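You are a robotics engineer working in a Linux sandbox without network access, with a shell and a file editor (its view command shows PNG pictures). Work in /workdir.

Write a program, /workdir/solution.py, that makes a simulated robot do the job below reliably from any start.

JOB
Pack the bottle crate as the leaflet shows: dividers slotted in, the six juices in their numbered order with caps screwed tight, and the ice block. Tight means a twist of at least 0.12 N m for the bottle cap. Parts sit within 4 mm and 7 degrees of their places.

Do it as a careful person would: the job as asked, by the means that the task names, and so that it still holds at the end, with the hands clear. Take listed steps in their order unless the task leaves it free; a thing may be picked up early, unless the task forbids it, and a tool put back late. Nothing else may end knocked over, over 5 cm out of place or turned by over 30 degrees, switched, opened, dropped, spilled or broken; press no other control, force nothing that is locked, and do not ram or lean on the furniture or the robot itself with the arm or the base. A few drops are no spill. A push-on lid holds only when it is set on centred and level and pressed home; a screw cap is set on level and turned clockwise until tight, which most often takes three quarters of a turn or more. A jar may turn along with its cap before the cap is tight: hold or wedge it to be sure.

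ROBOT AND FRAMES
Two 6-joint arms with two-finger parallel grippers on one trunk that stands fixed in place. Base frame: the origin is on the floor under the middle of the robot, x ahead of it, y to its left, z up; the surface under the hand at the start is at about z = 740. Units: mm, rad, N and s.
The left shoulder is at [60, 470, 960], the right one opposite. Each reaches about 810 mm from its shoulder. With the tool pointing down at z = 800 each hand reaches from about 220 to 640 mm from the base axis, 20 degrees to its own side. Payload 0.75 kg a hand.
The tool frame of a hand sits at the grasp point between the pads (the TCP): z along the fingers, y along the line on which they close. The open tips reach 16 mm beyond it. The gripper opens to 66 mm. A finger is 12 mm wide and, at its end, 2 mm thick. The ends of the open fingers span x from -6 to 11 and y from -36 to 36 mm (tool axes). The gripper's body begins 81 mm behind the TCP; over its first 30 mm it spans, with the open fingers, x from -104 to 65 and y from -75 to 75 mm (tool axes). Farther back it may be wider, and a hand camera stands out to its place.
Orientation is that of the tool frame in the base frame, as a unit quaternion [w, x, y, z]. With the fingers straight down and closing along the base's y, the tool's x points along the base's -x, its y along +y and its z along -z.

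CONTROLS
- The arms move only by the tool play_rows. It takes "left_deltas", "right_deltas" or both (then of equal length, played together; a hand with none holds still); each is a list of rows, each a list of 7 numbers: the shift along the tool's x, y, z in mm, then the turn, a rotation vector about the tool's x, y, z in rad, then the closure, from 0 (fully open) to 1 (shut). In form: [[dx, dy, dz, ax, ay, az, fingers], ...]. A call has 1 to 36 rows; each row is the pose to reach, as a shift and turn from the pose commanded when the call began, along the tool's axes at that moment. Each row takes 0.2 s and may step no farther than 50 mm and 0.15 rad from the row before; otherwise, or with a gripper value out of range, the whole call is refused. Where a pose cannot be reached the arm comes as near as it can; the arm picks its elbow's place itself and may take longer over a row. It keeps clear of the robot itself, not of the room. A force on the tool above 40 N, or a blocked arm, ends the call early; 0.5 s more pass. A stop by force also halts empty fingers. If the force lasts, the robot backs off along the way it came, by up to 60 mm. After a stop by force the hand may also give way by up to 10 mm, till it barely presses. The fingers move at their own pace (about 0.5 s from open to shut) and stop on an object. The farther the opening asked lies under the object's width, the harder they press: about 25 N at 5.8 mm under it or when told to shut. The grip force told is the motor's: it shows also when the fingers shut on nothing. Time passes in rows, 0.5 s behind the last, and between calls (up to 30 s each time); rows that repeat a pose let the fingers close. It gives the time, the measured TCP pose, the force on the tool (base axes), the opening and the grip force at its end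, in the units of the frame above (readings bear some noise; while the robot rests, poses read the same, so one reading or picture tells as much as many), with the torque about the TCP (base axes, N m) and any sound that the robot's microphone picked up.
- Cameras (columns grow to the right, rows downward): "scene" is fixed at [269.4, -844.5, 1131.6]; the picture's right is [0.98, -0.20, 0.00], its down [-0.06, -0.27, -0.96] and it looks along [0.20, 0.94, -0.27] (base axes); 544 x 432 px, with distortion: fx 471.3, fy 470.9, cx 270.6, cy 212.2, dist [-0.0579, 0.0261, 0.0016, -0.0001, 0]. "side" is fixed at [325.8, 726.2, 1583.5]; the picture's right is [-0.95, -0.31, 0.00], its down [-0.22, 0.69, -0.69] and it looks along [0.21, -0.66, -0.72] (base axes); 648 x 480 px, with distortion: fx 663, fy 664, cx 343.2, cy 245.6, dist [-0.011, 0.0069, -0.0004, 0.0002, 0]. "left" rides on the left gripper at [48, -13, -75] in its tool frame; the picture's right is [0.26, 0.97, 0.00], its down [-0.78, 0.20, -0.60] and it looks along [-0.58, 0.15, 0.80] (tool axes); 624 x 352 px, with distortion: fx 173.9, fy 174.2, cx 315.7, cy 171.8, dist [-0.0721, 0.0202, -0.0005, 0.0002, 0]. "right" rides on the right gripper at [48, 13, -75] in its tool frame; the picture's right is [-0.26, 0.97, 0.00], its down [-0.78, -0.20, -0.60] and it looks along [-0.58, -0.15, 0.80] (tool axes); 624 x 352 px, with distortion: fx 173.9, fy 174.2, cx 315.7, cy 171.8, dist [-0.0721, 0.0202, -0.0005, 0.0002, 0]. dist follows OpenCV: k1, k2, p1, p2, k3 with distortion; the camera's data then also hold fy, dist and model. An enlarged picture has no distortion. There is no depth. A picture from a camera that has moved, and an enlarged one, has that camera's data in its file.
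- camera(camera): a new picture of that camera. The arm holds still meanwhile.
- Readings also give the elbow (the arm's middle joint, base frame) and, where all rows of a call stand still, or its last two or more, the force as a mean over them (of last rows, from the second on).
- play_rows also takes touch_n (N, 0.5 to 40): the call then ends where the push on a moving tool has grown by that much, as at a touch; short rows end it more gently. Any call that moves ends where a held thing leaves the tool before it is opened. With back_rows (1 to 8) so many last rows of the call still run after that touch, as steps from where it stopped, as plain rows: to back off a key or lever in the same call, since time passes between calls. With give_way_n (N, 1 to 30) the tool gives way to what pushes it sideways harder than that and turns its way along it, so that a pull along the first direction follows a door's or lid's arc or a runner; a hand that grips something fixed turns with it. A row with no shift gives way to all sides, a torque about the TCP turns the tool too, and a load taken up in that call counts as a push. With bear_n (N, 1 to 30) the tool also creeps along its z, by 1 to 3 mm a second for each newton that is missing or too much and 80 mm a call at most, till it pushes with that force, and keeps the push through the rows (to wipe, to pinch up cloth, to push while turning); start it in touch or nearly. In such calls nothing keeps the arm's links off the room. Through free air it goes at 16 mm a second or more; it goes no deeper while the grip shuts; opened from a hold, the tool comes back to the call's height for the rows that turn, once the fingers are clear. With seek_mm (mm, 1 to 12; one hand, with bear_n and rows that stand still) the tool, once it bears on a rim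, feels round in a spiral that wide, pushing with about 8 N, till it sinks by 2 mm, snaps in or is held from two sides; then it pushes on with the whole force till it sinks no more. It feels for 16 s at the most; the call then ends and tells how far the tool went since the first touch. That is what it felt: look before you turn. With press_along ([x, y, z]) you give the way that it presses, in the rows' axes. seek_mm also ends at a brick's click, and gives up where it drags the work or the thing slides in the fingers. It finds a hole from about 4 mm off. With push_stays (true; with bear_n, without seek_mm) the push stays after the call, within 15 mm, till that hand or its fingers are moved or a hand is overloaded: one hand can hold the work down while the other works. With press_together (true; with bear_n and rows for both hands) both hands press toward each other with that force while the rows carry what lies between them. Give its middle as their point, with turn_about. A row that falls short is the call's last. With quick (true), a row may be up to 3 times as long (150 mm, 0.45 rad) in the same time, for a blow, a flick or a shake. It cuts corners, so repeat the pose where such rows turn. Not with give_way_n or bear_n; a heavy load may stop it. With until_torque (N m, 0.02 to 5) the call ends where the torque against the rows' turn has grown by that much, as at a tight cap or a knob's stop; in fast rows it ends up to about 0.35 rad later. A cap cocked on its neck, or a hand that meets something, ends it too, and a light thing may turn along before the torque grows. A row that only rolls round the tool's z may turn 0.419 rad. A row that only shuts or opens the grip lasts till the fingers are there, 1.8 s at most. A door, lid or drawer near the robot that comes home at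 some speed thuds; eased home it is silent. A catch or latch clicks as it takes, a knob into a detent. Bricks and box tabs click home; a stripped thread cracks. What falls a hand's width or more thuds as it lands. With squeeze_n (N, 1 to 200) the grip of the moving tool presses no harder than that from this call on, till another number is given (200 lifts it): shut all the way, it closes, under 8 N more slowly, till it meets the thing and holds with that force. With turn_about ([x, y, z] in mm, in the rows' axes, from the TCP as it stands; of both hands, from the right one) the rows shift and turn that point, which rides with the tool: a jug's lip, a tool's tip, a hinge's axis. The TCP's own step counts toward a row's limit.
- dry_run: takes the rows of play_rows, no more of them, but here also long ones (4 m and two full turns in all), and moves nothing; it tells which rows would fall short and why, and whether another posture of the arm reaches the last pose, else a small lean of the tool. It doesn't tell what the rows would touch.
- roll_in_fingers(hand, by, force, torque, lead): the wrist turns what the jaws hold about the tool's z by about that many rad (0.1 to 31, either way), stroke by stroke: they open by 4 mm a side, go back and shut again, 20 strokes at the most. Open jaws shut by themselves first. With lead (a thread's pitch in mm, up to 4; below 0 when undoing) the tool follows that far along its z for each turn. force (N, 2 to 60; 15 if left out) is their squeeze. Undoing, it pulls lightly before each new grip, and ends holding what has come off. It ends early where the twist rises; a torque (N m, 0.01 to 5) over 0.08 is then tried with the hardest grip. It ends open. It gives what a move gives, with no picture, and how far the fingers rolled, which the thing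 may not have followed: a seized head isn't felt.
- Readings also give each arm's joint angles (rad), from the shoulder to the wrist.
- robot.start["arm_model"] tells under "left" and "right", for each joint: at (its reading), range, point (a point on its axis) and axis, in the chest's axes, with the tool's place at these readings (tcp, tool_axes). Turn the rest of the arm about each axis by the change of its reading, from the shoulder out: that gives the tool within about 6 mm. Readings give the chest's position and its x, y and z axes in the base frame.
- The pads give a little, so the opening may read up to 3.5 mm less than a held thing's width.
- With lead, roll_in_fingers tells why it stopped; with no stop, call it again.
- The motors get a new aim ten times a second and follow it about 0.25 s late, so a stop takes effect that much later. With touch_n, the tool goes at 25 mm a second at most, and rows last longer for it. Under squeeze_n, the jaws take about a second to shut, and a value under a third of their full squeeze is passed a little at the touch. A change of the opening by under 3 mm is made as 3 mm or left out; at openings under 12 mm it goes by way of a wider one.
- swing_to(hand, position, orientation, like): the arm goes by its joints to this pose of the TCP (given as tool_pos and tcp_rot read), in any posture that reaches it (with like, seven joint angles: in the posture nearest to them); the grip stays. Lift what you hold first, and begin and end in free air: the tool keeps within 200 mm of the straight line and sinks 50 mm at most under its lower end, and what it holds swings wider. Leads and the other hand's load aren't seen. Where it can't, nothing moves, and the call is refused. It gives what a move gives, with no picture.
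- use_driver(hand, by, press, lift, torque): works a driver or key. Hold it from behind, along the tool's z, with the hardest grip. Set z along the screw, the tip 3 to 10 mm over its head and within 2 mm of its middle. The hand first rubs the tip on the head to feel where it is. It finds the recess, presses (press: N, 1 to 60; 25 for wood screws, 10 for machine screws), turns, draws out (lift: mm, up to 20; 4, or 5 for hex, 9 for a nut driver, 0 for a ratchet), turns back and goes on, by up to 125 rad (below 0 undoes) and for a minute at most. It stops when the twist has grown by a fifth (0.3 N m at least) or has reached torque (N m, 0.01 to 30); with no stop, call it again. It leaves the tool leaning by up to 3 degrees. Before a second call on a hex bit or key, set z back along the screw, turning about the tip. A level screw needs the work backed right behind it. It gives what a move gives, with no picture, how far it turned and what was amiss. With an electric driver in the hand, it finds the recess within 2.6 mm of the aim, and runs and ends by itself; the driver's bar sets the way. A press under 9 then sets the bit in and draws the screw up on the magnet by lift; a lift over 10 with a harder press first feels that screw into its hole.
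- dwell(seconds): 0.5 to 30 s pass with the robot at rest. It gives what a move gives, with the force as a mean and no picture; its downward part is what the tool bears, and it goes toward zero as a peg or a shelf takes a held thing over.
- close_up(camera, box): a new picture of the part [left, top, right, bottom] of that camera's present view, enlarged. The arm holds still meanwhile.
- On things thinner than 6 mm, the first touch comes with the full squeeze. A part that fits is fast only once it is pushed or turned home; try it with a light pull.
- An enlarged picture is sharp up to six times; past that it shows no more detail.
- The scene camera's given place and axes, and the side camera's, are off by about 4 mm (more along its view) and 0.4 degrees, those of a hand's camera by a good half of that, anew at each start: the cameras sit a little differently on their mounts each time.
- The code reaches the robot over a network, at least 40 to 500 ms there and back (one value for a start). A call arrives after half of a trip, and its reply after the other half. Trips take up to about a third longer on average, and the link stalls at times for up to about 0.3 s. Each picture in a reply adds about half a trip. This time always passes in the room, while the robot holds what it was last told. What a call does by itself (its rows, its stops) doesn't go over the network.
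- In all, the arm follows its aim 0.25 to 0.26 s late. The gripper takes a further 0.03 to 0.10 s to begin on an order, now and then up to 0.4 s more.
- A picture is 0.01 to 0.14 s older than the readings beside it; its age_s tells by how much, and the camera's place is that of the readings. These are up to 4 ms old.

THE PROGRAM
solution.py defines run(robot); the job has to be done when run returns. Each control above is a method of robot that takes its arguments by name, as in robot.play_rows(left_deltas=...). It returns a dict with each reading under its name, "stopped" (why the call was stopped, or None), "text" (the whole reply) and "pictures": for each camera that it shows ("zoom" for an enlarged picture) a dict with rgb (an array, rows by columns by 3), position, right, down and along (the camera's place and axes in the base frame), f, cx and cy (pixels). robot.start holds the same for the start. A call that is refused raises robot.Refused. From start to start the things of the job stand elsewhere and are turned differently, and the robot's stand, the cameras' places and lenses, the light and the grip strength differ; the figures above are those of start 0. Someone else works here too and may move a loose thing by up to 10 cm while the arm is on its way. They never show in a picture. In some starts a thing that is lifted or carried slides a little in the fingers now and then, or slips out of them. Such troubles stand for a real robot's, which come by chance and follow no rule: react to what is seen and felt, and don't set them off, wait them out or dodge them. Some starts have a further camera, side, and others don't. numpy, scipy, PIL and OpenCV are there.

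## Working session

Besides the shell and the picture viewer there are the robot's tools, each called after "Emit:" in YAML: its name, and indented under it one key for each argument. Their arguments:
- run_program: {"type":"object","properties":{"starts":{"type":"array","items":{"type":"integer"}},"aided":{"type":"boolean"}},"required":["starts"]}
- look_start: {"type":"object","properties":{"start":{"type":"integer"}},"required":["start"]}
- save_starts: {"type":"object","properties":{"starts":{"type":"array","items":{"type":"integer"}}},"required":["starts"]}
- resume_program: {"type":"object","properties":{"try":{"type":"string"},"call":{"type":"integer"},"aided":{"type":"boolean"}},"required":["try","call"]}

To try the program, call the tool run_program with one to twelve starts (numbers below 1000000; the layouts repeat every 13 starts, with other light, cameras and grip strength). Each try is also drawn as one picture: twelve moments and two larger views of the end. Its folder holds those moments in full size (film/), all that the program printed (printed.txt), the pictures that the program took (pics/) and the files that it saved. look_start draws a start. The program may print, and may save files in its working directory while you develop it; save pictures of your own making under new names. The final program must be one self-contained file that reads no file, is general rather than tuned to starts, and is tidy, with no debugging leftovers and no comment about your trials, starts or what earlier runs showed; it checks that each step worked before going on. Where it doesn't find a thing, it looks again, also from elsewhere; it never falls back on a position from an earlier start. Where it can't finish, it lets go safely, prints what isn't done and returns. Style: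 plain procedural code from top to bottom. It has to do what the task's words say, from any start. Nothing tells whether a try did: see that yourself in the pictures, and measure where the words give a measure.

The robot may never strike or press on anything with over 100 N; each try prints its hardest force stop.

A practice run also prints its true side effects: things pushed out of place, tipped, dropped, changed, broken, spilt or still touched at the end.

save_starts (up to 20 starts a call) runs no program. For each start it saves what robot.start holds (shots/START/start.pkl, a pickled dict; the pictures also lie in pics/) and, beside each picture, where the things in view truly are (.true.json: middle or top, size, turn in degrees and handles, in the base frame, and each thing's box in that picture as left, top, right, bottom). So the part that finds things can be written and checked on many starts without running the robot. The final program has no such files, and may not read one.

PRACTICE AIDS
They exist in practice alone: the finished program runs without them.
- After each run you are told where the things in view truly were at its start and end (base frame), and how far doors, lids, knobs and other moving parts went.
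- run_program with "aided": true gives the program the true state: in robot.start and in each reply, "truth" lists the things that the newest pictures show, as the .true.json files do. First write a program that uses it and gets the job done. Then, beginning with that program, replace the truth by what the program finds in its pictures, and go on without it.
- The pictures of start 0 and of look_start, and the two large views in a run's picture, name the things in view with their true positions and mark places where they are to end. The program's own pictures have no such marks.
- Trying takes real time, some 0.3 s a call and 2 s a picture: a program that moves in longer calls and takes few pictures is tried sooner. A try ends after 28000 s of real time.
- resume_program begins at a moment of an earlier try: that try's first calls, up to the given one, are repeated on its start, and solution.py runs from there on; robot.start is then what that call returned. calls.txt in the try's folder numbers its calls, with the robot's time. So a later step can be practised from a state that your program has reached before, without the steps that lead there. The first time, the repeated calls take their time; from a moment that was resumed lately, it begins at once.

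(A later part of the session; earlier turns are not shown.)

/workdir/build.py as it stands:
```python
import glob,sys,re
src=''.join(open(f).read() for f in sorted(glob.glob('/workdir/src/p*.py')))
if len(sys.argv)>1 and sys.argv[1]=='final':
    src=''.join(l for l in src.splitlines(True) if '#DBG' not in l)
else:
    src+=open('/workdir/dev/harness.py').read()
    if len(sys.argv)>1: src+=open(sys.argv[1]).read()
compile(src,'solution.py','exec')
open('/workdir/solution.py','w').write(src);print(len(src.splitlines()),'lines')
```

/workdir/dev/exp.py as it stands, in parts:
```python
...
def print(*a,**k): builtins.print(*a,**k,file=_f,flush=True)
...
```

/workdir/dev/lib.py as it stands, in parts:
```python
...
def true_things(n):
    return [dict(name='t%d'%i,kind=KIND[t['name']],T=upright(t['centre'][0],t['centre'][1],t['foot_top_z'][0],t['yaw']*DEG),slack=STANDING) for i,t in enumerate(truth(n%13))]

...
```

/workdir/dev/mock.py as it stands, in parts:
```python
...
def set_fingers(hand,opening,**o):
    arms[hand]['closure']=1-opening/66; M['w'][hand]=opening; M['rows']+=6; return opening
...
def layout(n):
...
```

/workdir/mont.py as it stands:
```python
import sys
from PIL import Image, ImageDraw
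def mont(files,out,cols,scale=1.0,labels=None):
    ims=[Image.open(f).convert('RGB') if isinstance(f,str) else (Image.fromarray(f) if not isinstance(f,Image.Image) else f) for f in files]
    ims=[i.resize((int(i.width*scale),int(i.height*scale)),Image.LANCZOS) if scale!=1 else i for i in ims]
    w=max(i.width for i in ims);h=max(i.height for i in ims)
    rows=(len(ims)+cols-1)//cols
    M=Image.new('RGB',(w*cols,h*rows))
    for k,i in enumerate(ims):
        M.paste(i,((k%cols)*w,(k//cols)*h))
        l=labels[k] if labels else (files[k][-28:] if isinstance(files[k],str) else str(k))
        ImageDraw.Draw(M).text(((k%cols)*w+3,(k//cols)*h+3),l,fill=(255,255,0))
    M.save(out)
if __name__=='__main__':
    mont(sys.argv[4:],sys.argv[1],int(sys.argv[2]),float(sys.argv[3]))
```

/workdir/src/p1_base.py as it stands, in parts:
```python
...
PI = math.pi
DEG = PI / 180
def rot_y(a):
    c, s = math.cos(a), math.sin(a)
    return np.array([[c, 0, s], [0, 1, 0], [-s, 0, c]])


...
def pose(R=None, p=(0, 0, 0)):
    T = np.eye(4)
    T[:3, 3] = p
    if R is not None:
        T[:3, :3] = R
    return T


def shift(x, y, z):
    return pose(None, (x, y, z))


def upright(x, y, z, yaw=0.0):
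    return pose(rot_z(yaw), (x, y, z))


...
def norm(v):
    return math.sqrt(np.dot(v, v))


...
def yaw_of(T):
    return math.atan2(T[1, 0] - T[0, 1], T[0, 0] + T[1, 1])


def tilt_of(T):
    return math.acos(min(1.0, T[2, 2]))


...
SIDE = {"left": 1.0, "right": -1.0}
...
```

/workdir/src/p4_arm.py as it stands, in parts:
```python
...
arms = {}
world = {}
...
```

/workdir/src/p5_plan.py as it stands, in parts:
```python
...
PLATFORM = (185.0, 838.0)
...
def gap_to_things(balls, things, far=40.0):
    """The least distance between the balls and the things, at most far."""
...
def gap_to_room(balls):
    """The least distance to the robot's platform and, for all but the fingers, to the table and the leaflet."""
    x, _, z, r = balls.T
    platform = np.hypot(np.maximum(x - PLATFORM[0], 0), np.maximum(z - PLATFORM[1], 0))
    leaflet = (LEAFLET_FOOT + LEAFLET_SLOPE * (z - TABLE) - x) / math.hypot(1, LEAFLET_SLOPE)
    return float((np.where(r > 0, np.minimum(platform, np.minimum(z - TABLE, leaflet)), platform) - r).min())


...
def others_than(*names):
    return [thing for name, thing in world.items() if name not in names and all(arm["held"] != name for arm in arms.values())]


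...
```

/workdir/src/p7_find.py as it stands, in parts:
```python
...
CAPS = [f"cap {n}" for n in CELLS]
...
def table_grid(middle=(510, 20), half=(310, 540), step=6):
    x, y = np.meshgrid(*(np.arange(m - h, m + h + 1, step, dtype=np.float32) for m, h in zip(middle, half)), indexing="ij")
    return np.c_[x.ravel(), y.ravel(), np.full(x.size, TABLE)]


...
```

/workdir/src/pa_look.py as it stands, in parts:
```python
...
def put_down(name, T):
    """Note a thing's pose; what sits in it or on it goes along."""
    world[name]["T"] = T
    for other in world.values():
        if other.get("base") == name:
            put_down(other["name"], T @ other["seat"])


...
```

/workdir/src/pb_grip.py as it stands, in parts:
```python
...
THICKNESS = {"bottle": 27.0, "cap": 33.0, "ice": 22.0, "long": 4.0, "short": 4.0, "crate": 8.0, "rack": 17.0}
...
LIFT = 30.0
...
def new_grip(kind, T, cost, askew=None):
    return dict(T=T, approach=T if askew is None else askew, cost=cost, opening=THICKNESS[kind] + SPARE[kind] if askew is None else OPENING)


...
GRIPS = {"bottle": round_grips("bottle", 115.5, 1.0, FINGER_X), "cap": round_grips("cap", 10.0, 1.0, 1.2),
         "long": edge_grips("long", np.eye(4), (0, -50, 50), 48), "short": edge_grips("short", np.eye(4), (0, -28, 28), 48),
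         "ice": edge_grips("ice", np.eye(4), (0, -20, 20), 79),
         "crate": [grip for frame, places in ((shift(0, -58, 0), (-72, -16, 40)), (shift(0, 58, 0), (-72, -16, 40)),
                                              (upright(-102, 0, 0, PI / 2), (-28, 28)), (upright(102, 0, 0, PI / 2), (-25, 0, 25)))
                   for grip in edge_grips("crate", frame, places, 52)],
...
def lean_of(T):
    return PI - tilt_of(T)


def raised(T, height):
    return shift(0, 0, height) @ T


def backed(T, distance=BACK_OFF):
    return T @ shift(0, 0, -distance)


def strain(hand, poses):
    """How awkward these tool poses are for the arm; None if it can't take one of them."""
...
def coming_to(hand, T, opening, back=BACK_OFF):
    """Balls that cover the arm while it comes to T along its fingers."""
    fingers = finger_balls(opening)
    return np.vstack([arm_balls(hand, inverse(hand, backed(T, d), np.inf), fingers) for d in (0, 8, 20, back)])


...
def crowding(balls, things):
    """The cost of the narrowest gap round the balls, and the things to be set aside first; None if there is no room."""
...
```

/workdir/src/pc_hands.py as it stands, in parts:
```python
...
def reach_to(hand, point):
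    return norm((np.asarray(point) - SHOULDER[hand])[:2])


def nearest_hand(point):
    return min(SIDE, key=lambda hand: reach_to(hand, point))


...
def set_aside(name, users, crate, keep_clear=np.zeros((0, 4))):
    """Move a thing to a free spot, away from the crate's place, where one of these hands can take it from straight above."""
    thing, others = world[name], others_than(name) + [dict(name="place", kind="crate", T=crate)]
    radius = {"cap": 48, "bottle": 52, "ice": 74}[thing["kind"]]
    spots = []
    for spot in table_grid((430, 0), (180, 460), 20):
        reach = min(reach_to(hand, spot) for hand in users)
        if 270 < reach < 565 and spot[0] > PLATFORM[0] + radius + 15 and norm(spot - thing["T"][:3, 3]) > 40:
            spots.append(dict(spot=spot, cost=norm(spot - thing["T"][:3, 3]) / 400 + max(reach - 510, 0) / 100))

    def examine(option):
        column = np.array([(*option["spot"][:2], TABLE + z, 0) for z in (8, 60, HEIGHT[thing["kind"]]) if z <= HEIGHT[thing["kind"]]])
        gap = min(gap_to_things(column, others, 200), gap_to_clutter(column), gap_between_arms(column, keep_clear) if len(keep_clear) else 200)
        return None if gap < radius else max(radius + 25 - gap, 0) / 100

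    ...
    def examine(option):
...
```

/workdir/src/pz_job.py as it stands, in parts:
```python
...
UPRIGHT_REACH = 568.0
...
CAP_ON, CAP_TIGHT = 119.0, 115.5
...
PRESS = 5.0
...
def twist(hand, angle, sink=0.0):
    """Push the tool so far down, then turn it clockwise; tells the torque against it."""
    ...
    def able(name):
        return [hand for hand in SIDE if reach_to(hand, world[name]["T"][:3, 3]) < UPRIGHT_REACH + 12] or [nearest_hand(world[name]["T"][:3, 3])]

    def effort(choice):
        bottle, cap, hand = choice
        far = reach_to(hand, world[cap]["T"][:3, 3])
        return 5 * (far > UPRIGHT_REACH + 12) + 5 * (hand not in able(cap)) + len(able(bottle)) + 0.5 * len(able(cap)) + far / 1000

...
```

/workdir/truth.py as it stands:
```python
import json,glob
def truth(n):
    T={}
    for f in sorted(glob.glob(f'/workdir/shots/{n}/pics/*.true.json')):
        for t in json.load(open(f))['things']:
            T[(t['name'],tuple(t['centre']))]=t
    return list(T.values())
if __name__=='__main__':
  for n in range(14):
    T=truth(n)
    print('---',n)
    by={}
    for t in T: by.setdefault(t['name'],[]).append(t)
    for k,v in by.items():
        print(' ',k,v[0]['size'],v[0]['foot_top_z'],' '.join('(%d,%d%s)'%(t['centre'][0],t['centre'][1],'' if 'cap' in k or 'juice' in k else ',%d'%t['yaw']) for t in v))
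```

```bash
cd /workdir; cat src/pz_job.py dev/harness.py dev/mock.py
```

```text
# ---------------------------------------------------------------- the steps of the job

UPRIGHT_REACH = 568.0
RIM = HEIGHT["crate"] - FLOOR
RISE = {"long": RIM + 8, "short": RIM + 8, "bottle": 138.0, "ice": 142.0}
SEARCH = ((0, 0), (0, 0), (1.2, 0), (-1.2, 0), (0, 1.2), (0, -1.2))
AIM = {"long": 0.9, "short": 0.9, "bottle": 1.3, "ice": 1.3, "cap": 0.8}


def awkwardness(crate, slack=0.0):
    """How hard a crate in this pose is to pack; None if the hands can't do it."""
    divider_hand = nearest_hand(world["rack"]["T"][:3, 3])
    cells, ice = seat_places(crate, "bottle"), seat_places(crate, "ice")
    if (corners(dict(kind="crate", T=crate))[:, 0].min() < PLATFORM[0] + 35 - slack
            or any(reach_to(nearest_hand(p), p) > UPRIGHT_REACH - 10 + slack for p in cells + ice)
            or any(reach_to(divider_hand, p) > UPRIGHT_REACH + slack for p in seat_places(crate, "long") + seat_places(crate, "short"))):
        return None
    cost = sum(np.clip((reach_to(nearest_hand(world[name]["T"][:3, 3]), p) - 560) / 120, 0, 1.2) ** 2 for name, p in zip(BOTTLES, cells))
    able = {hand: sum(reach_to(hand, p) < UPRIGHT_REACH - 10 for p in cells) for hand in SIDE}
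    return cost + sum(max(sum(nearest_hand(world[name]["T"][:3, 3]) == hand for name in CAPS) - able[hand], 0) for hand in SIDE)


def clear_and_slide(name, handle, options):
    """Slide a thing to the best of the goals, after setting aside what is in the way."""

    def examine(option):
        near = obstacles(swept(name, option["goal"]), around(name), 12)
        return None if near is None or gap_to_clutter(swept(name, option["goal"])) < 10 else 1.5 * len(near)

    for option in itertools.islice(best_first(options, examine), 15):
        goal = option["goal"]
        plan = with_room(name, lambda: plan_slide(name, handle, goal), goal if name == "crate" else world["crate"]["T"])
        if plan:
            return slide_thing(plan)
    raise Trouble(f"the {name} can't be brought within reach")


def bring_crate_near():
    start = level(world["crate"]["T"])
    if awkwardness(start, 10) is not None:
        return
    options = []
    for x, y, _ in table_grid((380, 0), (100, 200), 20):
        for turn in np.radians([0, -15, 15, -30, 30, -45, 45, -60, 60]):
            goal = upright(x, y, TABLE, yaw_of(start) + turn)
            cost = awkwardness(goal)
            if cost is not None:
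                options.append(dict(goal=goal, cost=cost + abs(turn) + norm(goal[:3, 3] - start[:3, 3]) / 200))
    clear_and_slide("crate", "crate", options)


def seats_for(name, seat):
    turns = {"bottle": 4, "cap": 12}.get(world[name]["kind"], 2)
    return [seat @ upright(0, 0, 0, 2 * PI * k / turns) for k in range(turns)]


def bring_rack_near():
    """Slide the rack till the dividers in it can be taken with the fingers square on them."""
    start, hand = level(world["rack"]["T"]), nearest_hand(world["rack"]["T"][:3, 3])
    inside = [thing for thing in world.values() if thing.get("base") == "rack"]
    options = []
    for x, y, _ in table_grid(start[:2, 3], (180, 180), 12):
        for turn in np.radians([0, -12, 12, -24, 24]):
            goal = upright(x, y, TABLE, yaw_of(start) + turn)
            far = goal @ max(inside, key=lambda thing: reach_to(hand, thing["T"][:3, 3]))["seat"]
            if 520 < reach_to(hand, far[:3, 3]) < 670:
                leans = [lean for lean in LEANS[:3] for heading in (0, PI)
                         if reach_to(hand, wrist_of(far @ pinch((0, 0, 48), heading, lean))) < REACH - 22]
                if leans:
                    options.append(dict(goal=goal, cost=norm(goal[:3, 3] - start[:3, 3]) / 60 + abs(turn) + 2 * leans[0]))
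    clear_and_slide("rack", min(inside, key=lambda thing: reach_to(hand, thing["T"][:3, 3]))["name"], options)


# ---------------------------------------------------------------- putting things in

def seat_pose(hand, base, seat):
    """Where the held thing is to be; a cap keeps the turn about its axis that it has."""
    T, held = world[base]["T"] @ seat, held_things()[0]
    return T @ upright(0, 0, 0, yaw_of(inv(T) @ held["T"])) if held["kind"] == "cap" else T


def off_seat(hand, base, seat):
    return inv(seat_pose(hand, base, seat)) @ held_things()[0]["T"]


def hold_at(hand, base, seat):
    return tool_for(hand, seat_pose(hand, base, seat))


def check_held(hand, base):
    for _ in range(2):
        if measure_held(hand, True, None if base == "crate" else base):
            return
        carry(hand, raised(tool(hand), 6), 6)
    raise Trouble(f"the {arms[hand]['held']} was not seen in the fingers")


def line_up(hand, base, seat, within):
    """Hold the thing at this seat in the air, by what both cameras see."""
    for _ in range(4):
        check_held(hand, base)
        D = off_seat(hand, base, seat)
        foot = corners(dict(held_things()[0], T=np.eye(4)))[::2]
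        error = np.abs(apply(D, foot) - foot).max(0)
        trace("line up", D[:3, 3], rotvec(D) / DEG)  #DBG
        if error[:2].max() < within and error[2] < 2 + within and angle_between(D, np.eye(4)) < within * 1.5 * DEG:
            return
        goal = hold_at(hand, base, seat)
        carry(hand, goal, 8)
        settle(hand, goal, 0.5 * within, 2)


def lower(hand, base, seat, step):
    """Bring the held thing to the seat; tells how far it stays above it."""
    goal = hold_at(hand, base, seat)
    carry(hand, goal, step)
    trace("lowered", seat[2, 3], tool(hand)[:3, 3] - goal[:3, 3], link["now"][hand + "_contact_force"])  #DBG
    return tool(hand)[2, 3] - goal[2, 3]


def enter(hand, seat):
    """Line the held thing up over its seat in the crate and ease its foot in."""
    kind = world[arms[hand]["held"]]["kind"]
    for x, y in SEARCH:
        line_up(hand, "crate", shift(x, y, RIM + 8) @ seat, AIM[kind])
        if lower(hand, "crate", shift(x, y, RIM - 12) @ seat, 5) < 3.5:
            check_held(hand, "crate")
            D = off_seat(hand, "crate", raised(seat, RIM - 12))
            trace("entered", D[:3, 3], rotvec(D) / DEG)  #DBG
            if D[2, 3] < 6 and tilt_of(D) < 3.5 * DEG:
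                return
        carry(hand, raised(tool(hand), RIM + 10 - off_seat(hand, "crate", seat)[2, 3]), 8)
    raise Trouble(f"the {arms[hand]['held']} does not go in")


def seat_error(hand, name, seat):
    """How a thing that was let go in the crate lies in the frame of its seat; None if it is not seen there."""
    thing = dict(world[name], slack=(2, 2, 6, 0.05, 0.05, 0.1))
    points = THING_BALLS[thing["kind"]][::2, :3]
    views = look_into_crate(hand, apply(thing["T"], points[points[:, 2] > 50]))
    guesses = [world["crate"]["T"] @ raised(seat, z) for z in (0, 6, 12)]
    thing = best_fit(views, thing, guesses, in_the_way(name), ((6, 5, 4, 3, 2.5),))
    refine_together(views, [thing])
    D = inv(world["crate"]["T"] @ seat) @ thing["T"]
    trace("seated", name, len(views), D[:3, 3], rotvec(D) / DEG, thing["score"], thing["count"], thing["spread"][:3], truth_error(thing))  #DBG
    return D if thing["score"] > 0.8 * GOOD[thing["kind"]] else None


def plan_into_crate(name, seat):
    kind = world[name]["kind"]
    return plan_move(name, seats_for(name, world["crate"]["T"] @ seat), RISE[kind], max_drop=24 if kind == "ice" else 0)


def put_in_crate(plan):
    name, hand, seat = plan["name"], plan["hand"], inv(world["crate"]["T"]) @ plan["goal"]
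    kind = world[name]["kind"]
    pick(plan)
    travel(hand, tool_for(hand, raised(plan["goal"], RISE[kind])))
    if RISE[kind] > RIM + 8:
        line_up(hand, "crate", raised(seat, RISE[kind]), 4.0)
        lower(hand, "crate", raised(seat, RIM + 8), 15)
    enter(hand, seat)
    lower(hand, "crate", raised(seat, plan["drop"] + 12), 10)
    lower(hand, "crate", raised(seat, plan["drop"] - 2), 5)
    let_go(hand, 6 if plan["drop"] else 10)
    world[name].update(base="crate", seat=seat)
    put_down(name, world["crate"]["T"] @ seat)
    set_fingers(hand, OPENING)
    seat_error(hand, name, seat)


# ---------------------------------------------------------------- screwing caps on

CAP_ON, CAP_TIGHT = 119.0, 115.5
LEAD = 0.47
PRESS = 5.0
ROLL = 2.65
WRIST_STIFFNESS = 8.5
TIGHT = 0.28
WEDGED = 19.5 * DEG


def roll_of(hand):
    """The wrist's angle, clockwise from above."""
    return -SIDE[hand] * joints(hand)[5]


def twist(hand, angle, sink=0.0):
    """Push the tool so far down, then turn it clockwise; tells the torque against it."""
    aim = arms[hand]["aim"] @ shift(0, 0, sink)
    steps = int(abs(angle) / 0.39) + 1
    stopped = play(hand, [aim] * (sink != 0) + [aim @ upright(0, 0, 0, angle * min(i + 1, steps) / steps) for i in range(steps + 1)])
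    if stopped:
        raise Trouble(f"the {hand} hand was stopped while turning: {stopped}")
    lag = -SIDE[hand] * (inverse(hand, arms[hand]["aim"], np.inf)[5] - link["now"][hand + "_joint angles"][6])
    return (WRIST_STIFFNESS * lag + link["now"][hand + "_moment"][2]) / 2


def regrip(hand):
    """Let go of the cap, wind the wrist back and grip it again."""
    twist(hand, 0.0, -PRESS)
    set_fingers(hand, THICKNESS["cap"] + 9)
    twist(hand, -ROLL - roll_of(hand))
    take_hold(hand, arms[hand]["held"], THICKNESS["cap"])
    twist(hand, 0.0, PRESS)


def tighten(hand, turned=0.0):
    """Turn the cap till it is tight; tells by how much, or None if it never gets tight."""
    torques = [0.0]
    while turned < 21:
        step = 0.1 if torques[-1] > 0.13 else 0.3 if turned > 6.2 else 1.05
        if roll_of(hand) + step > ROLL + 0.1 or (turned < 6.2 and roll_of(hand) > ROLL - 0.6):
            regrip(hand)
        torques.append(twist(hand, step, LEAD * step * (turned < 7.5)))
        turned += step
        if torques[-1] > TIGHT or min(torques[-4:]) > 0.19:
            trace("tight", turned, np.round(torques, 2).tolist(), "z", tool(hand)[2, 3], link["now"][hand + "_contact_force"])  #DBG
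            return turned
    return None


def straighten(hand):
    """A bottle turns along with its cap till it wedges in its cell; turn it back. Tells whether the cap stayed tight."""
    square = roll_of(hand) - WEDGED
    if twist(hand, -0.5 * WEDGED - 0.04, -0.6 * PRESS) < -0.11:
        return False
    return twist(hand, square - roll_of(hand)) > -0.11


def plan_cap(bottle, cap, hand):
    return plan_move(cap, seats_for(cap, raised(level(world[bottle]["T"], TABLE + FLOOR), CAP_ON)), 35, max_lean=0.01, hands=[hand])


def screw_on(plan, bottle):
    hand, cap, seat = plan["hand"], plan["name"], shift(0, 0, CAP_ON)
    pick(plan)
    above = tool_for(hand, raised(plan["goal"], 30))
    turn = -ROLL + SIDE[hand] * inverse(hand, above)[5]
    travel(hand, tool_for(hand, raised(plan["goal"], 30) @ upright(0, 0, 0, -turn)))
    for x, y in SEARCH:
        line_up(hand, bottle, shift(x, y, 22) @ seat, AIM["cap"])
        if lower(hand, bottle, shift(x, y, -PRESS) @ seat, 4) < PRESS + 4:
            break
        lower(hand, bottle, raised(seat, 22), 8)
    else:
        raise Trouble(f"the cap does not go on the {bottle}")
    if not tighten(hand):
        raise Trouble(f"the cap of the {bottle} does not get tight")
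    for _ in range(3):
        if straighten(hand):
            break
        trace("RETIGHTEN")  #DBG
        twist(hand, 0.0, 0.6 * PRESS)
        tighten(hand, 7.5)
    arms[hand].update(held=None, grip=None)
    world[cap].update(base=bottle, seat=shift(0, 0, CAP_TIGHT), T=raised(world[bottle]["T"], CAP_TIGHT))
    twist(hand, 0.0, -0.4 * PRESS)
    set_fingers(hand, THICKNESS["cap"] + 9)
    slide(hand, within_reach(hand, raised(tool(hand), 45)), 15)


# ---------------------------------------------------------------- the job

def packed(name):
    return world[name].get("base") == "crate"


def cap_of(bottle):
    return next((cap for cap in CAPS if world[cap].get("base") == bottle), None)


def pack(name, seat):
    """Put a thing in its seat; if no hand can do that in one go, bring the thing nearer first."""
    for last_try in (False, False, True):
        plan = with_room(name, lambda: plan_into_crate(name, seat), world["crate"]["T"])
        if plan or last_try:
            break
        if world[name].get("base") == "rack":
            bring_rack_near()
        else:
            set_aside(name, users_of(name, world["crate"]["T"]), world["crate"]["T"])
    if plan is None:
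        raise Trouble(f"no hand can put the {name} in")
    put_in_crate(plan)
    checkpoint(name)  #DBG


def cap_next_bottle():
    """Cap the bottle and take the cap that leave the most choice for the rest."""
    def able(name):
        return [hand for hand in SIDE if reach_to(hand, world[name]["T"][:3, 3]) < UPRIGHT_REACH + 12] or [nearest_hand(world[name]["T"][:3, 3])]

    def effort(choice):
        bottle, cap, hand = choice
        far = reach_to(hand, world[cap]["T"][:3, 3])
        return 5 * (far > UPRIGHT_REACH + 12) + 5 * (hand not in able(cap)) + len(able(bottle)) + 0.5 * len(able(cap)) + far / 1000

    choices = sorted(((bottle, cap, hand) for bottle in BOTTLES if not cap_of(bottle) for hand in able(bottle)
                      for cap in CAPS if not world[cap].get("base")), key=effort)
    plans = ((plan_cap(*choice), choice) for choice in choices if effort(choice) < 5)
    bottle, cap, hand = next((choice for plan, choice in plans if plan and not plan["obstacles"]), choices[0])
    for last_try in (False, False, True):
        plan = with_room(cap, lambda: plan_cap(bottle, cap, hand), world["crate"]["T"])
        if plan or last_try:
            break
        set_aside(cap, [hand], world["crate"]["T"])
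    if plan is None:
        raise Trouble(f"no hand can cap the {bottle}")
    screw_on(plan, bottle)
    checkpoint(cap)  #DBG


def pack_crate():
    """All the steps that are not done yet, in the leaflet's order."""
    for name, seat in zip(("long", "short b", "short a"), SEATS["long"] + SEATS["short"]):
        if not packed(name):
            bring_crate_near()
            pack(name, seat)
    for name, (x, y) in zip(BOTTLES, CELLS.values()):
        if not packed(name):
            pack(name, shift(x, y, FLOOR))
    while not all(map(cap_of, BOTTLES)):
        cap_next_bottle()
    if not packed("ice"):
        pack("ice", SEATS["ice"][0])


def run(robot):
    connect(robot)
    look_round()
    checkpoint("survey")  #DBG
    pack_crate()
    for hand in SIDE:
        travel(hand, resting_pose(hand))


# ================= development harness
import pickle as _pk, time as _tm, traceback as _tb, os as _os, json as _js
np.set_printoptions(precision=1, suppress=True, linewidth=200)
_out = open('out.txt', 'w')
_S = dict(n=0, truth=None, pics=0)
def _fmt(a):
    if isinstance(a, float): return '%.2f' % a
    if isinstance(a, np.ndarray) and a.shape == (4, 4): return '<%.1f %.1f %.1f y%.1f t%.1f>' % (*a[:3, 3], yaw_of(a) / DEG, min(tilt_of(a), PI - tilt_of(a)) / DEG)
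    return str(a)
def trace(*a):
    print('#%d t%.0f c%.0f' % (_S['n'], link.get('now', {}).get('t', 0), _tm.process_time()), *[_fmt(x) for x in a], file=_out, flush=True)
class _Proxy:
    def __init__(s, r): s._r = r; s.start = r.start; s.Refused = r.Refused
    def __getattr__(s, k):
        f = getattr(s._r, k)
        def g(**kw):
            _S['n'] += 1
            r = f(**kw)
            if r.get('truth'): _S['truth'] = r['truth']
            if r.get('stopped'): trace('STOPPED', k, r['stopped'])
            for key in r:
                if 'sound' in key: trace('SOUND', r[key])
            return r
        return g
def checkpoint(tag):
    _pk.dump(dict(arms=arms, world=world, link={k: v for k, v in link.items() if k not in ('robot', 'now', 'views', 'lenses')}), open('state_%d.pkl' % _S['n'], 'wb'))
    trace('CHECKPOINT', tag)
def restore(robot, path):
    d = _pk.load(open(path, 'rb')); arms.update(d['arms']); world.clear(); world.update(d['world']); link.update(d['link']); link.update(robot=robot, now=robot.start)
    _S['n'] = int(path.split('_')[-1][:-4])
    link['lenses'] = _pk.load(open('/workdir/shots/%d/start.pkl' % (int(path.split('_start')[1].split('/')[0]) % 20), 'rb'))['pictures']
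def draw(view, things, others=()):
    img = (255 * (view['rgb'] / 255.) ** 0.7).astype(np.uint8)
    oo = [t for t in things if t['kind'] in SOLIDS] + [o for o in others if all(o.get('name') != t.get('name') for t in things)]
    for t in things:
        e = seen_edges(view, t, oo)
        if len(e):
            for x, y in project_edges(view, t['T'], e)[2].round().astype(int): img[y, x] = (0, 255, 0) if t['kind'] in ('crate', 'rack', 'cap') else (255, 0, 255)
    return img
def show(tag, views, things, others=()):
    _S['pics'] += 1
    ims = [draw(v, things, others) for v in views]; h = max(i.shape[0] for i in ims)
    cv2.imwrite('o%03d_%d_%s.jpg' % (_S['pics'], _S['n'], tag.replace(' ', '')), np.hstack([np.pad(i, ((0, h - i.shape[0]), (0, 0), (0, 0))) for i in ims])[..., ::-1], [1, 92])
def keep(tag, obj):
    def slim(o):
        if isinstance(o, dict): return {k: slim(v) for k, v in o.items() if k not in ('gradients', 'colours') and not isinstance(k, tuple)}
        if isinstance(o, (list, tuple)): return type(o)(slim(v) for v in o)
        return o
    _pk.dump(slim(obj), open('k_%d_%s.pkl' % (_S['n'], tag.replace(' ', '')), 'wb'))
_KIND = {'bottle crate': 'crate', 'long divider': 'long', 'short divider': 'short', 'ice block': 'ice', 'juice bottle': 'bottle', 'bottle cap': 'cap'}
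def truth_error(thing):
    L = _S['truth'] or []
    L = [t for t in (L['things'] if isinstance(L, dict) else L) if _KIND.get(t['name']) == thing['kind']]
    if not L: return ''
    c = apply(thing['T'], (0, 0, HEIGHT[thing['kind']] / 2)); t = min(L, key=lambda t: norm(c - t['centre']))
    return 'TRUE %s y%s t%s err %s %.1f' % (t['centre'], t['yaw'], t['tilt'], c - t['centre'], wrap(yaw_of(thing['T']) / DEG - t['yaw'], 90 if thing['kind'] == 'bottle' else 180))
_run = run
def run(robot):
    robot = _Proxy(robot); _S['truth'] = robot.start.get('truth')
    try:
        dev_run(robot)
    except Exception:
        trace('EXC', _tb.format_exc()); print('EXC', _tb.format_exc()[-300:])
    trace('END')
def dev_run(robot): _run(robot)
START=int(_os.getcwd().split('_start')[1])
def resume(robot, run, call): restore(robot, '/workdir/runs/%s_start%d/state_%d.pkl' % (run, START, call))
exec(open('/workdir/dev/lib.py').read())
import traceback
VERB=False
M={}
_t=trace
def trace(*a):
    if VERB and a[0] in('plan','slide'): _t('   ',*a)
def note(*a): M['log'].append(' '.join(str(x) for x in a)); VERB and print(*a)
def joints(hand): return M['q'][hand].copy()
def width(hand): return M['w'][hand]
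def fix_aim(hand): pass
def follow(hand,path,**o):
    fn=sys._getframe(1).f_code.co_name
    if fn=='slide': fn=sys._getframe(2).f_code.co_name
    arm=arms[hand]; held=arm['held']
    M['w'][hand]=max(M['w'][hand],0) if arm['closure']==1 else 66*(1-arm['closure'])
    fingers=finger_balls(width(hand))
    if fn!='slide_thing':
      for q in path:
        b=arm_balls(hand,q,fingers); g=min(gap_to_things(b,others_than()),gap_to_room(b))
        if g<1 and not M.get('gripping'): note('HIT',fn,hand,'%.1f'%g,[t['name'] for t in others_than() if gap_to_things(b,[t])<1]); break
    for q in path:
        g=gap_between_arms(coarse_arm(hand,q),coarse_arm(OTHER[hand],joints(OTHER[hand])))
        if g<5: note('ARMS',fn,hand,'%.0f'%g); break
    M['rows']+=len(path)+3.5
    M['q'][hand]=path[-1]
def set_fingers(hand,opening,**o):
    arms[hand]['closure']=1-opening/66; M['w'][hand]=opening; M['rows']+=6; return opening
def take_hold(hand,name,thickness):
    arms[hand]['closure']=1;M['w'][hand]=thickness; M['picks'].append(name.replace('bottle ','b').replace('cap ','c').replace('short ','s')+hand[0].upper()+'%d'%round(lean_of(tool(hand))/DEG))
def look_at(hand,name): return True
def look_into_crate(hand,points):
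    w=watch(OTHER[hand],points); M['watch'].append(int(w))
    if not w: note('unwatched',arms[hand]['held'])
def measure_held(hand,over_crate=False,bottle=None):
    points = apply(held_things()[0]["T"], THING_BALLS[held_things()[0]["kind"]][::3, :3])
    if bottle: points = np.vstack([points, apply(world[bottle]["T"], NECK_TOP[::2, :3])])
    if over_crate: look_into_crate(hand,points)
    return True
def seat_error(hand,name,seat): return np.eye(4)
def twist(hand,angle,sink=0.0):
    q=joints(hand); qs=[]
    for f in np.linspace(0,1,int(abs(angle)/0.39)+2): p=q.copy(); p[5]-=SIDE[hand]*angle*f; qs.append(p)
    follow(hand,qs); return 0
def tighten(hand,turned=0): twist(hand,5.2);twist(hand,-2.2);M['rows']+=150;return 8
def layout(n):
    rng=np.random.default_rng(n); world.clear(); k={'bottle':0,'cap':0}; tt=true_things(n%13)
    for t in tt:
        if t['kind'] in k: k[t['kind']]+=1; t['name']='%s %d'%(t['kind'],k[t['kind']])
        else: t['name']=t['kind']
        if t['kind'] not in('long','short'): world[t['name']]=t
    L=[t for t in tt if t['kind']=='long'][0]['T']; S=[t for t in tt if t['kind']=='short'][0]['T']
    if (inv(L)@S)[1,3]>0: L=L@upright(0,0,0,PI)
    world['rack']=new_thing('rack','rack',L@shift(0,-36,-6)); world['rack']['home']=world['rack']['T']
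    for name,y in RACK_SLOTS.items(): world[name]=dict(new_thing(name,name.split()[0],world['rack']['T']@shift(0,y,6)),base='rack',seat=shift(0,y,6))
    def free(name,T):
        b=moved_balls(T,THING_BALLS[name.split()[0]]); return gap_to_things(b,[t for t in others_than(name) if t.get('base')!=name])>12 and b[:,0].min()>215 and b[:,0].max()<760
    while 'cap 6' not in world:
        T=upright(rng.uniform(260,660),rng.uniform(-300,100),740)
        if free('cap 6',T): world['cap 6']=new_thing('cap 6','cap',T)
    if n>=13:
        for name in rng.permutation(BOTTLES+CAPS+['ice','crate','rack']):
            for _ in range(20):
                T=upright(*rng.uniform(-50,50,2),0)@world[name]['T']@upright(0,0,0,rng.uniform(-1,1)*(0.2 if name in('crate','rack') else 3))
                if free(name,T) and (name!='rack' or T[0,3]<670): put_down(str(name),T); break
    link.update(clutter=np.zeros((0,3)),now={h+'_contact_force':0 for h in SIDE}|{h+'_grip_force':0 for h in SIDE})
    M.update(q={},w={},log=[],rows=0,picks=[],watch=[])
    for h in SIDE:
        arms[h]=dict(offset=np.zeros(6),mount=MOUNT[h],closure=0,held=None,grip=None,aim_known=True); M['q'][h]=inverse(h,resting_pose(h)); M['w'][h]=66
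if __name__=='__main__':
  args=sys.argv[1:]
  if 'v' in args: VERB=True; args.remove('v')
  for n in ([int(a) for a in args] if len(args)!=1 or '-' not in args[0] else range(*map(int,args[0].split('-')))):
    layout(n); t=time.process_time(); res='ok'; c0=world['crate']['T']
    try:
        pack_crate()
        for hand in SIDE: travel(hand, resting_pose(hand))
    except Trouble as e: res='FAIL '+str(e); VERB and traceback.print_exc()
    c=world['crate']['T'];r=inv(world['rack']['home'])@world['rack']['T']
    from collections import Counter
    print(n,res,'cpu %.0f sim %.0f'%(time.process_time()-t,M['rows']*.2),'crate (%.0f,%.0f,%.0f)'%(*c[:2,3],yaw_of(c)/DEG),'rack %.0f/%.0f'%(norm(r[:3,3]),yaw_of(r)/DEG),len(M['picks']),' '.join(M['picks']),dict(Counter(M['log'])),flush=True)
```

```bash
cd /workdir; sed -i 's/return math.acos(min(1.0, T\[2, 2\]))/return math.acos(max(-1.0, min(1.0, T[2, 2])))/' src/p1_base.py; cat dev/lib.py; (timeout 300 python3 dev/mock.py 0 v 2>&1 | tail -42 | cut -c1-200) 
```

```text
import glob,pickle,sys,json,time
sys.path.append('/workdir')
from mont import mont
for f in sorted(glob.glob('/workdir/src/p*.py')): exec(compile(open(f).read(),f,'exec'))
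truth_error=trace=show=keep=checkpoint=lambda *a:None
np.set_printoptions(precision=2,suppress=True,linewidth=170)
def oldview(l):
    p=l['pic'];U,_,V=np.linalg.svd(np.array([p['right'],p['down'],p['along']],float).T);T=pose(U@V,p['position'])
    v=dict(rgb=p['rgb'],f=p['f'],c=np.array([p['cx'],p['cy']]),T=T,told=T,hand=l['cam'],hands=[],slack=FIXED)
    if l['cam'] in SIDE:
        h=l['cam'];M=MOUNT0[h];v['q']=inverse(h,T@inv(M),700);v['width']=l['r'][h+'_width'];v['hands']=[(inv(M),finger_blocks(v['width']))]
    return v
MOUNT0={'left':pose(rot([-0.5436,-0.4197,1.2653]),[47.46,-12.39,-74.52]),'right':pose(rot([-0.4477,-0.5841,1.7595]),[47.29,12.31,-75.47])}
def draw(view,things,others=(),s=1,gamma=1):
    img=view['rgb'] if gamma==1 else (255*(view['rgb']/255.)**gamma).astype(np.uint8)
    img=cv2.resize(img,None,fx=s,fy=s,interpolation=cv2.INTER_CUBIC) if s!=1 else img.copy()
    oo=[t for t in things if t['kind'] in SOLIDS]+[o for o in others if all(o.get('name')!=t.get('name') for t in things)]
    for t in things:
        e=seen_edges(view,t,oo)
        if len(e):
            u=project_edges(view,t['T'],e)[2]
            for x,y in ((u+.5)*s-.5).round().astype(int): img[y,x]=(0,255,0) if t['kind']!='bottle' else (0,255,255)
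    return img
from truth import truth
KIND={'bottle crate':'crate','long divider':'long','short divider':'short','ice block':'ice','juice bottle':'bottle','bottle cap':'cap'}
def true_things(n):
    return [dict(name='t%d'%i,kind=KIND[t['name']],T=upright(t['centre'][0],t['centre'][1],t['foot_top_z'][0],t['yaw']*DEG),slack=STANDING) for i,t in enumerate(truth(n%13))]

def load_survey(n):
    L=pickle.load(open(f'/workdir/runs/008_start{n}/log.pkl','rb'))
    for h in SIDE: arms[h]=dict(offset=np.zeros(6),mount=MOUNT[h],held=None)
    V=[]
    for l in L:
        if l['cam'] in SIDE:
            v=oldview(l);v['read']=inverse(v['hand'],v['T']@inv(MOUNT[v['hand']]),np.inf);v['slack']=CALIBRATED
            if l['tag']=='survey': V.append(v)
            elif v['width']>60:
                globals()['zoom']=lambda h,b:v
                assert measure_mount(v['hand'])
    for v in V: refresh(v);v['hands']=[(inv(arms[v['hand']]['mount']),finger_blocks(66))]
    return V
STARTS=(7,8,9,10,11,12,14,15,16,17,18,19)

def load_state(path):
    d=pickle.load(open('/workdir/runs/'+path,'rb')); arms.update(d['arms']); world.clear(); world.update(d['world']); link.update(d['link'])
def trace(*a): print(*[('<%.0f %.0f %.0f y%.0f>'%(*x[:3,3],yaw_of(x)/DEG) if isinstance(x,np.ndarray) and x.shape==(4,4) else '%.2f'%x if isinstance(x,float) else x) for x in a])
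Traceback (most recent call last):
  File "/workdir/dev/mock.py", line 76, in <module>
    pack_crate()
    ~~~~~~~~~~^^
  File "/workdir/src/pz_job.py", line 324, in pack_crate
    cap_next_bottle()
    ~~~~~~~~~~~~~~~^^
  File "/workdir/src/pz_job.py", line 307, in cap_next_bottle
    set_aside(cap, [hand], world["crate"]["T"])
    ~~~~~~~~~^^^^^^^^^^^^^^^^^^^^^^^^^^^^^^^^^^
  File "/workdir/src/pc_hands.py", line 136, in set_aside
    raise Trouble(f"there is no spot for the {name}")
Trouble: there is no spot for the cap 4
    plan cap 2 right lean 0.00 cost 0.03 drop 0.00 <370 -220 740 y37> []
    plan cap 3 right lean 12.00 cost 0.58 drop 0.00 <250 -200 740 y102> []
    slide crate crate left <340 -40 740 y-81> lean 0.00 0.00
    slide rack short a right <589 -129 740 y-121> lean 24.00 24.00
    plan long right lean 12.00 cost 0.82 drop 0.00 <337 -24 746 y-81> []
    plan short b right lean 12.00 cost 0.68 drop 0.00 <333 3 746 y-171> []
    plan short a right lean 12.00 cost 0.67 drop 0.00 <342 -52 746 y-171> []
    plan bottle 1 left lean 0.00 cost 0.09 drop 0.00 <301 27 746 y-171> []
    plan bottle 2 left lean 35.00 cost 1.33 drop 0.00 <310 -29 746 y-81> []
    plan bottle 3 left lean 24.00 cost 0.83 drop 0.00 <319 -84 746 y9> []
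    plan bottle 4 left lean 12.00 cost 0.45 drop 0.00 <356 35 746 y-81> []
    plan bottle 5 left lean 12.00 cost 0.52 drop 0.00 <365 -20 746 y-81> []
    plan bottle 6 left lean 24.00 cost 1.04 drop 0.00 <374 -75 746 y-81> []
    plan cap 6 right lean 0.00 cost 0.19 drop 0.00 <319 -84 865 y9> []
    plan cap 6 right lean 0.00 cost 0.19 drop 0.00 <319 -84 865 y9> []
HIT twist right 0.0 ['cap 6']
    plan cap 3 right lean 0.00 cost 0.31 drop 0.00 <374 -75 865 y9> []
    plan cap 3 right lean 0.00 cost 0.31 drop 0.00 <374 -75 865 y9> []
HIT twist right 0.0 ['cap 3']
    plan cap 2 right lean 0.00 cost 0.07 drop 0.00 <301 27 865 y69> []
    plan cap 2 right lean 0.00 cost 0.07 drop 0.00 <301 27 865 y69> []
HIT twist right 0.0 ['cap 2']
    plan cap 1 right lean 0.00 cost 0.15 drop 0.00 <310 -29 865 y-21> []
    plan cap 1 right lean 0.00 cost 0.15 drop 0.00 <310 -29 865 y-21> []
HIT twist right 0.0 ['cap 1']
    plan cap 5 right lean 0.00 cost 0.06 drop 0.00 <365 -20 865 y-171> []
    plan cap 5 right lean 0.00 cost 0.06 drop 0.00 <365 -20 865 y-171> []
HIT twist right 0.0 ['cap 5']
0 FAIL there is no spot for the cap 4 cpu 19 sim 613 crate (340,-40,-81) rack 54/-24 18 c2R0 c3R12 crateL0 saR24 longR12 sbR12 saR12 b1L0 b2L35 b3L24 b4L12 b5L12 b6L24 c6R0 c3R0 c2R0 c1R0 c5R0 {"HIT t
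```

```bash
cd /workdir; (timeout 400 python3 dev/mock.py 9-11 2>&1 | cut -c1-600) & (timeout 400 python3 dev/mock.py 11-13 2>&1 | cut -c1-600); wait
```

```text
11 ok cpu 22 sim 721 crate (300,-60,91) rack 0/0 20 c6R0 crateR0 longR12 sbR0 saR0 b1L35 b2R24 b3L45 b4L35 b5L24 b6L0 c6R0 c4R0 c1R0 c5R0 c3R0 c2R35 c2R0 iceR35 iceL0 {'unwatched short b': 2, 'unwatched bottle 6': 1, "HIT twist right 0.0 ['cap 6']": 1, "HIT twist right 0.0 ['cap 4']": 1, "HIT twist right 0.0 ['cap 1']": 1, "HIT twist right 0.0 ['cap 5']": 1, "HIT twist right 0.0 ['cap 3']": 1, "HIT twist right 0.0 ['cap 2']": 1}
12 ok cpu 16 sim 693 crate (340,-40,62) rack 0/0 20 crateL0 longR0 sbR0 saR0 b1L35 b2L35 b3L24 b4L35 b5L12 b6L0 c5R0 c6R0 c4R0 c3R0 c1R12 c1R0 c2R35 c2R0 iceR45 iceL0 {'unwatched bottle 3': 2, 'unwatched bottle 5': 1, 'unwatched bottle 6': 2, "HIT twist right 0.0 ['cap 5']": 1, "HIT twist right 0.0 ['cap 6']": 1, "HIT twist right 0.0 ['cap 4']": 1, "HIT twist right 0.0 ['cap 3']": 1, "HIT twist right 0.0 ['cap 1']": 1, "HIT twist right 0.0 ['cap 2']": 1}
9 FAIL there is no spot for the cap 2 cpu 41 sim 553 crate (340,-20,-69) rack 111/-24 17 c3R0 c5R24 crateL0 saR25 longR12 sbR12 saR12 b1L0 b2L12 b3L24 b4L0 b5L12 b6L24 c3R0 c1L0 c5R0 c4R0 {'unwatched short b': 2, "HIT twist right 0.0 ['cap 3']": 1, "HIT twist left 0.0 ['cap 1']": 1, "HIT twist right 0.0 ['cap 5']": 1, "HIT twist right 0.0 ['cap 4']": 1}
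10 ok cpu 27 sim 799 crate (360,-40,118) rack 0/0 24 b2L0 b3R24 c3R0 c5R12 crateL0 longR12 sbR0 saR0 b1L35 b2L24 b3R12 b4L35 b5L24 b6L24 c5R0 c3R0 c1L0 c4L0 c6R24 c6R0 c2R35 c2R0 iceL45 iceL0 {'unwatched short b': 2, 'unwatched short a': 2, "HIT twist right 0.0 ['cap 5']": 1, 'unwatched cap 3': 1, "HIT twist right 0.0 ['cap 3']": 1, "HIT twist left 0.0 ['cap 1']": 1, "HIT twist left 0.0 ['cap 4']": 1, "HIT twist right 0.0 ['cap 6']": 1, "HIT twist right 0.0 ['cap 2']": 1, 'unwatched ice': 2}
```

View /workdir/start0/pics/000_side.png

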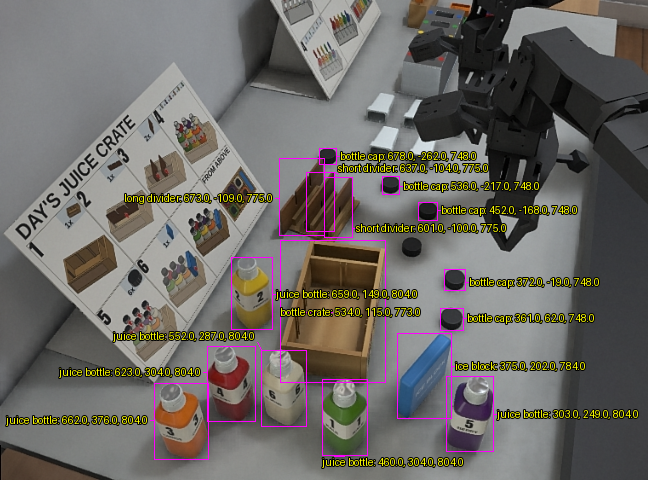

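```bash
cd /workdir; cat > dev/lay.py <<'E'
exec(open('/workdir/dev/lib.py').read())
for n in range(13):
    print(n,' '.join('%s(%.0f,%.0f,%.0f)'%(t['kind'][:2],t['T'][0,3],t['T'][1,3],yaw_of(t['T'])/DEG) if t['kind'] in('crate','long','ice') else '%s(%.0f,%.0f)'%(t['kind'][0],t['T'][0,3],t['T'][1,3]) for t in true_things(n) if t['kind']!='short'))
E
python3 dev/lay.py
```

```text
0 cr(534,115,-81) lo(673,-109,-97) ic(375,202,69) b(460,304) b(659,149) b(662,376) b(623,304) b(303,249) b(552,287) c(452,-168) c(372,-19) c(361,62) c(678,-262) c(536,-217)
1 cr(387,-65,174) lo(654,-289,-98) ic(581,-64,-1) b(609,224) b(645,-149) b(418,129) b(639,42) b(592,143) b(331,217) c(522,-211) c(458,-228) c(516,-295) c(539,22) c(277,-227)
2 cr(536,-14,-95) lo(697,-311,-85) ic(643,-13,93) b(398,60) b(452,237) b(272,223) b(670,170) b(550,174) b(667,91) c(507,-185) c(339,-266) c(423,-181) c(315,-148) c(362,-77)
3 cr(539,-22,-89) lo(663,-258,-99) ic(644,-52,-93) b(680,184) b(376,173) b(583,214) b(472,156) b(400,64) b(385,281) c(273,-57) c(410,-287) c(370,-225) c(320,21) c(431,-54)
4 cr(571,6,-173) lo(679,-211,-78) ic(506,-176,104) b(588,250) b(319,339) b(314,214) b(608,326) b(689,284) b(466,273) c(678,142) c(341,-198) c(387,-73) c(410,169) c(499,157)
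5 cr(522,42,-92) lo(661,-187,-89) ic(672,-39,173) b(720,348) b(569,281) b(367,150) b(475,275) b(401,50) b(375,235) c(515,-135) c(528,-197) c(330,19) c(249,-192) c(464,-258)
6 cr(514,-11,-97) lo(617,-205,-84) ic(690,-344,-163) b(550,184) b(335,71) b(335,151) b(447,189) b(614,271) b(633,181) c(408,-103) c(352,-30) c(325,-213) c(640,74) c(461,-304)
7 cr(530,160,-90) lo(649,-65,-64) ic(675,262,79) b(536,340) b(532,437) b(349,129) b(330,439) b(639,106) b(353,261) c(466,14) c(370,-206) c(655,-231) c(421,171) c(372,62)
8 cr(517,-5,-95) lo(602,-311,-73) ic(510,-173,-16) b(478,196) b(341,181) b(347,81) b(607,187) b(391,261) b(682,242) c(278,-189) c(432,-279) c(439,-357) c(626,39) c(636,-114)
9 cr(516,124,-84) lo(662,-64,-85) ic(655,164,-77) b(539,344) b(635,352) b(716,426) b(608,439) b(441,314) b(271,260) c(342,178) c(237,-40) c(319,60) c(514,-162) c(386,90)
10 cr(573,170,178) lo(594,-175,-105) ic(775,401,27) b(391,215) b(413,89) b(468,8) b(357,342) b(540,349) b(673,306) c(295,125) c(623,-55) c(378,-62) c(358,152) c(386,29)
11 cr(492,-92,91) lo(645,-322,-98) ic(631,-48,-159) b(618,152) b(375,93) b(653,34) b(681,238) b(458,97) b(515,253) c(343,-288) c(649,-113) c(491,-248) c(388,-398) c(499,-336)
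12 cr(447,55,17) lo(612,-299,-77) ic(663,-64,8) b(532,300) b(622,112) b(328,243) b(672,204) b(589,215) b(462,204) c(599,-152) c(659,-133) c(473,-73) c(487,-185) c(364,-304)
```

```bash
cd /workdir; cat > dev/m4.py <<'E'
exec(open('/workdir/dev/mock.py').read().split("if __name__")[0])
layout(0)
name='cap 4'; thing=world[name]; hand='right'
for n in ['cap 1','cap 2','cap 3','cap 5','cap 6','long','short a','short b']: world.pop(n)
put_down('rack',upright(589,-129,740,-121*DEG))
others=others_than(name)
for grip in GRIPS['cap']:
    T=thing['T']@grip['approach']
    s=strain(hand,(T,backed(T),raised(T,LIFT)))
    if s is not None:
        b=coming_to(hand,T,grip['opening'])
        print(round(lean_of(T)/DEG),round(yaw_of(T@pose(rot_y(PI)))/DEG),'%.2f'%s,'%.1f %.1f'%(gap_to_room(b),gap_to_things(b,others+[thing])),crowding(b,others+[dict(thing,waiting=True)]))
E
python3 dev/m4.py | head -50
```

```text
45 -34 0.25 24.9 2.9 (0.3053824794396961, [])
54 -34 0.30 9.0 -13.0 None
24 -19 0.20 58.4 8.0 (0.0, [])
35 -19 0.19 41.7 8.0 (0.0, [])
45 -19 0.26 24.9 8.0 (0.0, [])
54 -19 0.33 9.0 8.1 (0.0, [])
24 -4 0.08 58.4 8.0 (0.0, [])
35 -4 0.19 41.7 8.0 (0.0, [])
45 -4 0.45 24.9 8.0 (0.0, [])
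54 -4 0.55 9.0 8.1 (0.0, [])
24 11 0.03 58.4 8.0 (0.0, [])
35 11 0.26 41.7 8.0 (0.0, [])
24 26 0.03 58.4 8.0 (0.0, [])
35 26 0.26 41.7 8.0 (0.0, [])
24 41 0.08 46.4 8.0 (0.0, [])
35 41 0.19 41.7 8.0 (0.0, [])
45 41 0.46 24.9 8.0 (0.0, [])
54 41 0.56 9.0 8.1 (0.0, [])
24 56 0.20 33.4 8.0 (0.0, [])
35 56 0.19 37.5 8.0 (0.0, [])
45 56 0.26 24.9 8.0 (0.0, [])
54 56 0.33 9.0 8.1 (0.0, [])
45 71 0.25 17.4 8.0 (0.0, [])
54 71 0.30 9.0 8.1 (0.0, [])
```

```bash
cd /workdir; python3 - <<'E'
import re
p='src/pc_hands.py'; s=open(p).read()
old=s[s.index('    spots = []\n    for spot in table_grid((430'):s.index('    def examine(option):\n        column')]
new='''    here, spots = thing["T"][:3, 3], []
    for spot in table_grid((430, 0), (180, 460), 20):
        reach = min(reach_to(hand, spot) for hand in users)
        stretch = min(max(reach_to(hand, spot), reach_to(hand, here) - 30) for hand in SIDE)
        if 270 < reach < 565 and stretch < 760 and spot[0] > PLATFORM[0] + radius + 15 and norm(spot - here) > 40:
            spots.append(dict(spot=spot, cost=norm(spot - here) / 400 + max(reach - 510, 0) / 100 + max(stretch - 590, 0) / 80))

'''
s=s.replace(old,new); open(p,'w').write(s)
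p='src/pz_job.py'; s=open(p).read()
old=s[s.index('    def able(name):\n        return [hand for hand in SIDE if reach_to'):s.index('    def effort(choice)')]
new='''    def able(name):
        place, reach = world[name]["T"][:3, 3], UPRIGHT_REACH + 12 * (name in CAPS)
        return [hand for hand in SIDE if reach_to(hand, place) < reach] or [nearest_hand(place)]

'''
s=s.replace(old,new)
s=s.replace('''    arms[hand].update(held=None, grip=None)
    world[cap].update(base=bottle, seat=shift(0, 0, CAP_TIGHT), T=raised(world[bottle]["T"], CAP_TIGHT))
    twist(hand, 0.0, -0.4 * PRESS)
    set_fingers(hand, THICKNESS["cap"] + 9)
''','''    twist(hand, 0.0, -0.4 * PRESS)
    set_fingers(hand, THICKNESS["cap"] + 9)
    arms[hand].update(held=None, grip=None)
    world[cap].update(base=bottle, seat=shift(0, 0, CAP_TIGHT), T=raised(world[bottle]["T"], CAP_TIGHT))
''')
open(p,'w').write(s)
E
(timeout 400 python3 dev/mock.py 0 8 2>&1 | cut -c1-600) & (timeout 400 python3 dev/mock.py 9 2>&1 | cut -c1-600); wait; python3 build.py
```

```text
9 FAIL there is no spot for the cap 2 cpu 41 sim 553 crate (340,-20,-69) rack 111/-24 17 c3R0 c5R24 crateL0 saR25 longR12 sbR12 saR12 b1L0 b2L12 b3L24 b4L0 b5L12 b6L24 c3R0 c1L0 c5R0 c4R0 {'unwatched short b': 2}
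0 ok cpu 24 sim 775 crate (340,-40,-81) rack 54/-24 22 c2R0 c3R12 crateL0 saR24 longR12 sbR12 saR12 b1L0 b2L35 b3L24 b4L12 b5L12 b6L24 c6R0 c3R0 c2R0 c1R0 c5R0 c4R24 c4L0 iceR45 iceR0 {"HIT let_go right 0.6 ['bottle 1']": 1}
8 FAIL there is no spot for the cap 5 cpu 23 sim 624 crate (320,-20,-95) rack 0/0 18 b3L0 c6R0 crateL12 longR0 sbR0 saR0 b1L0 b2L0 b3L12 b4L12 b5L12 b6L24 c1R0 c3R0 c2R0 c6R0 c4L45 c4L0 {'unwatched short b': 1, 'unwatched cap 6': 2}
2135 lines
```

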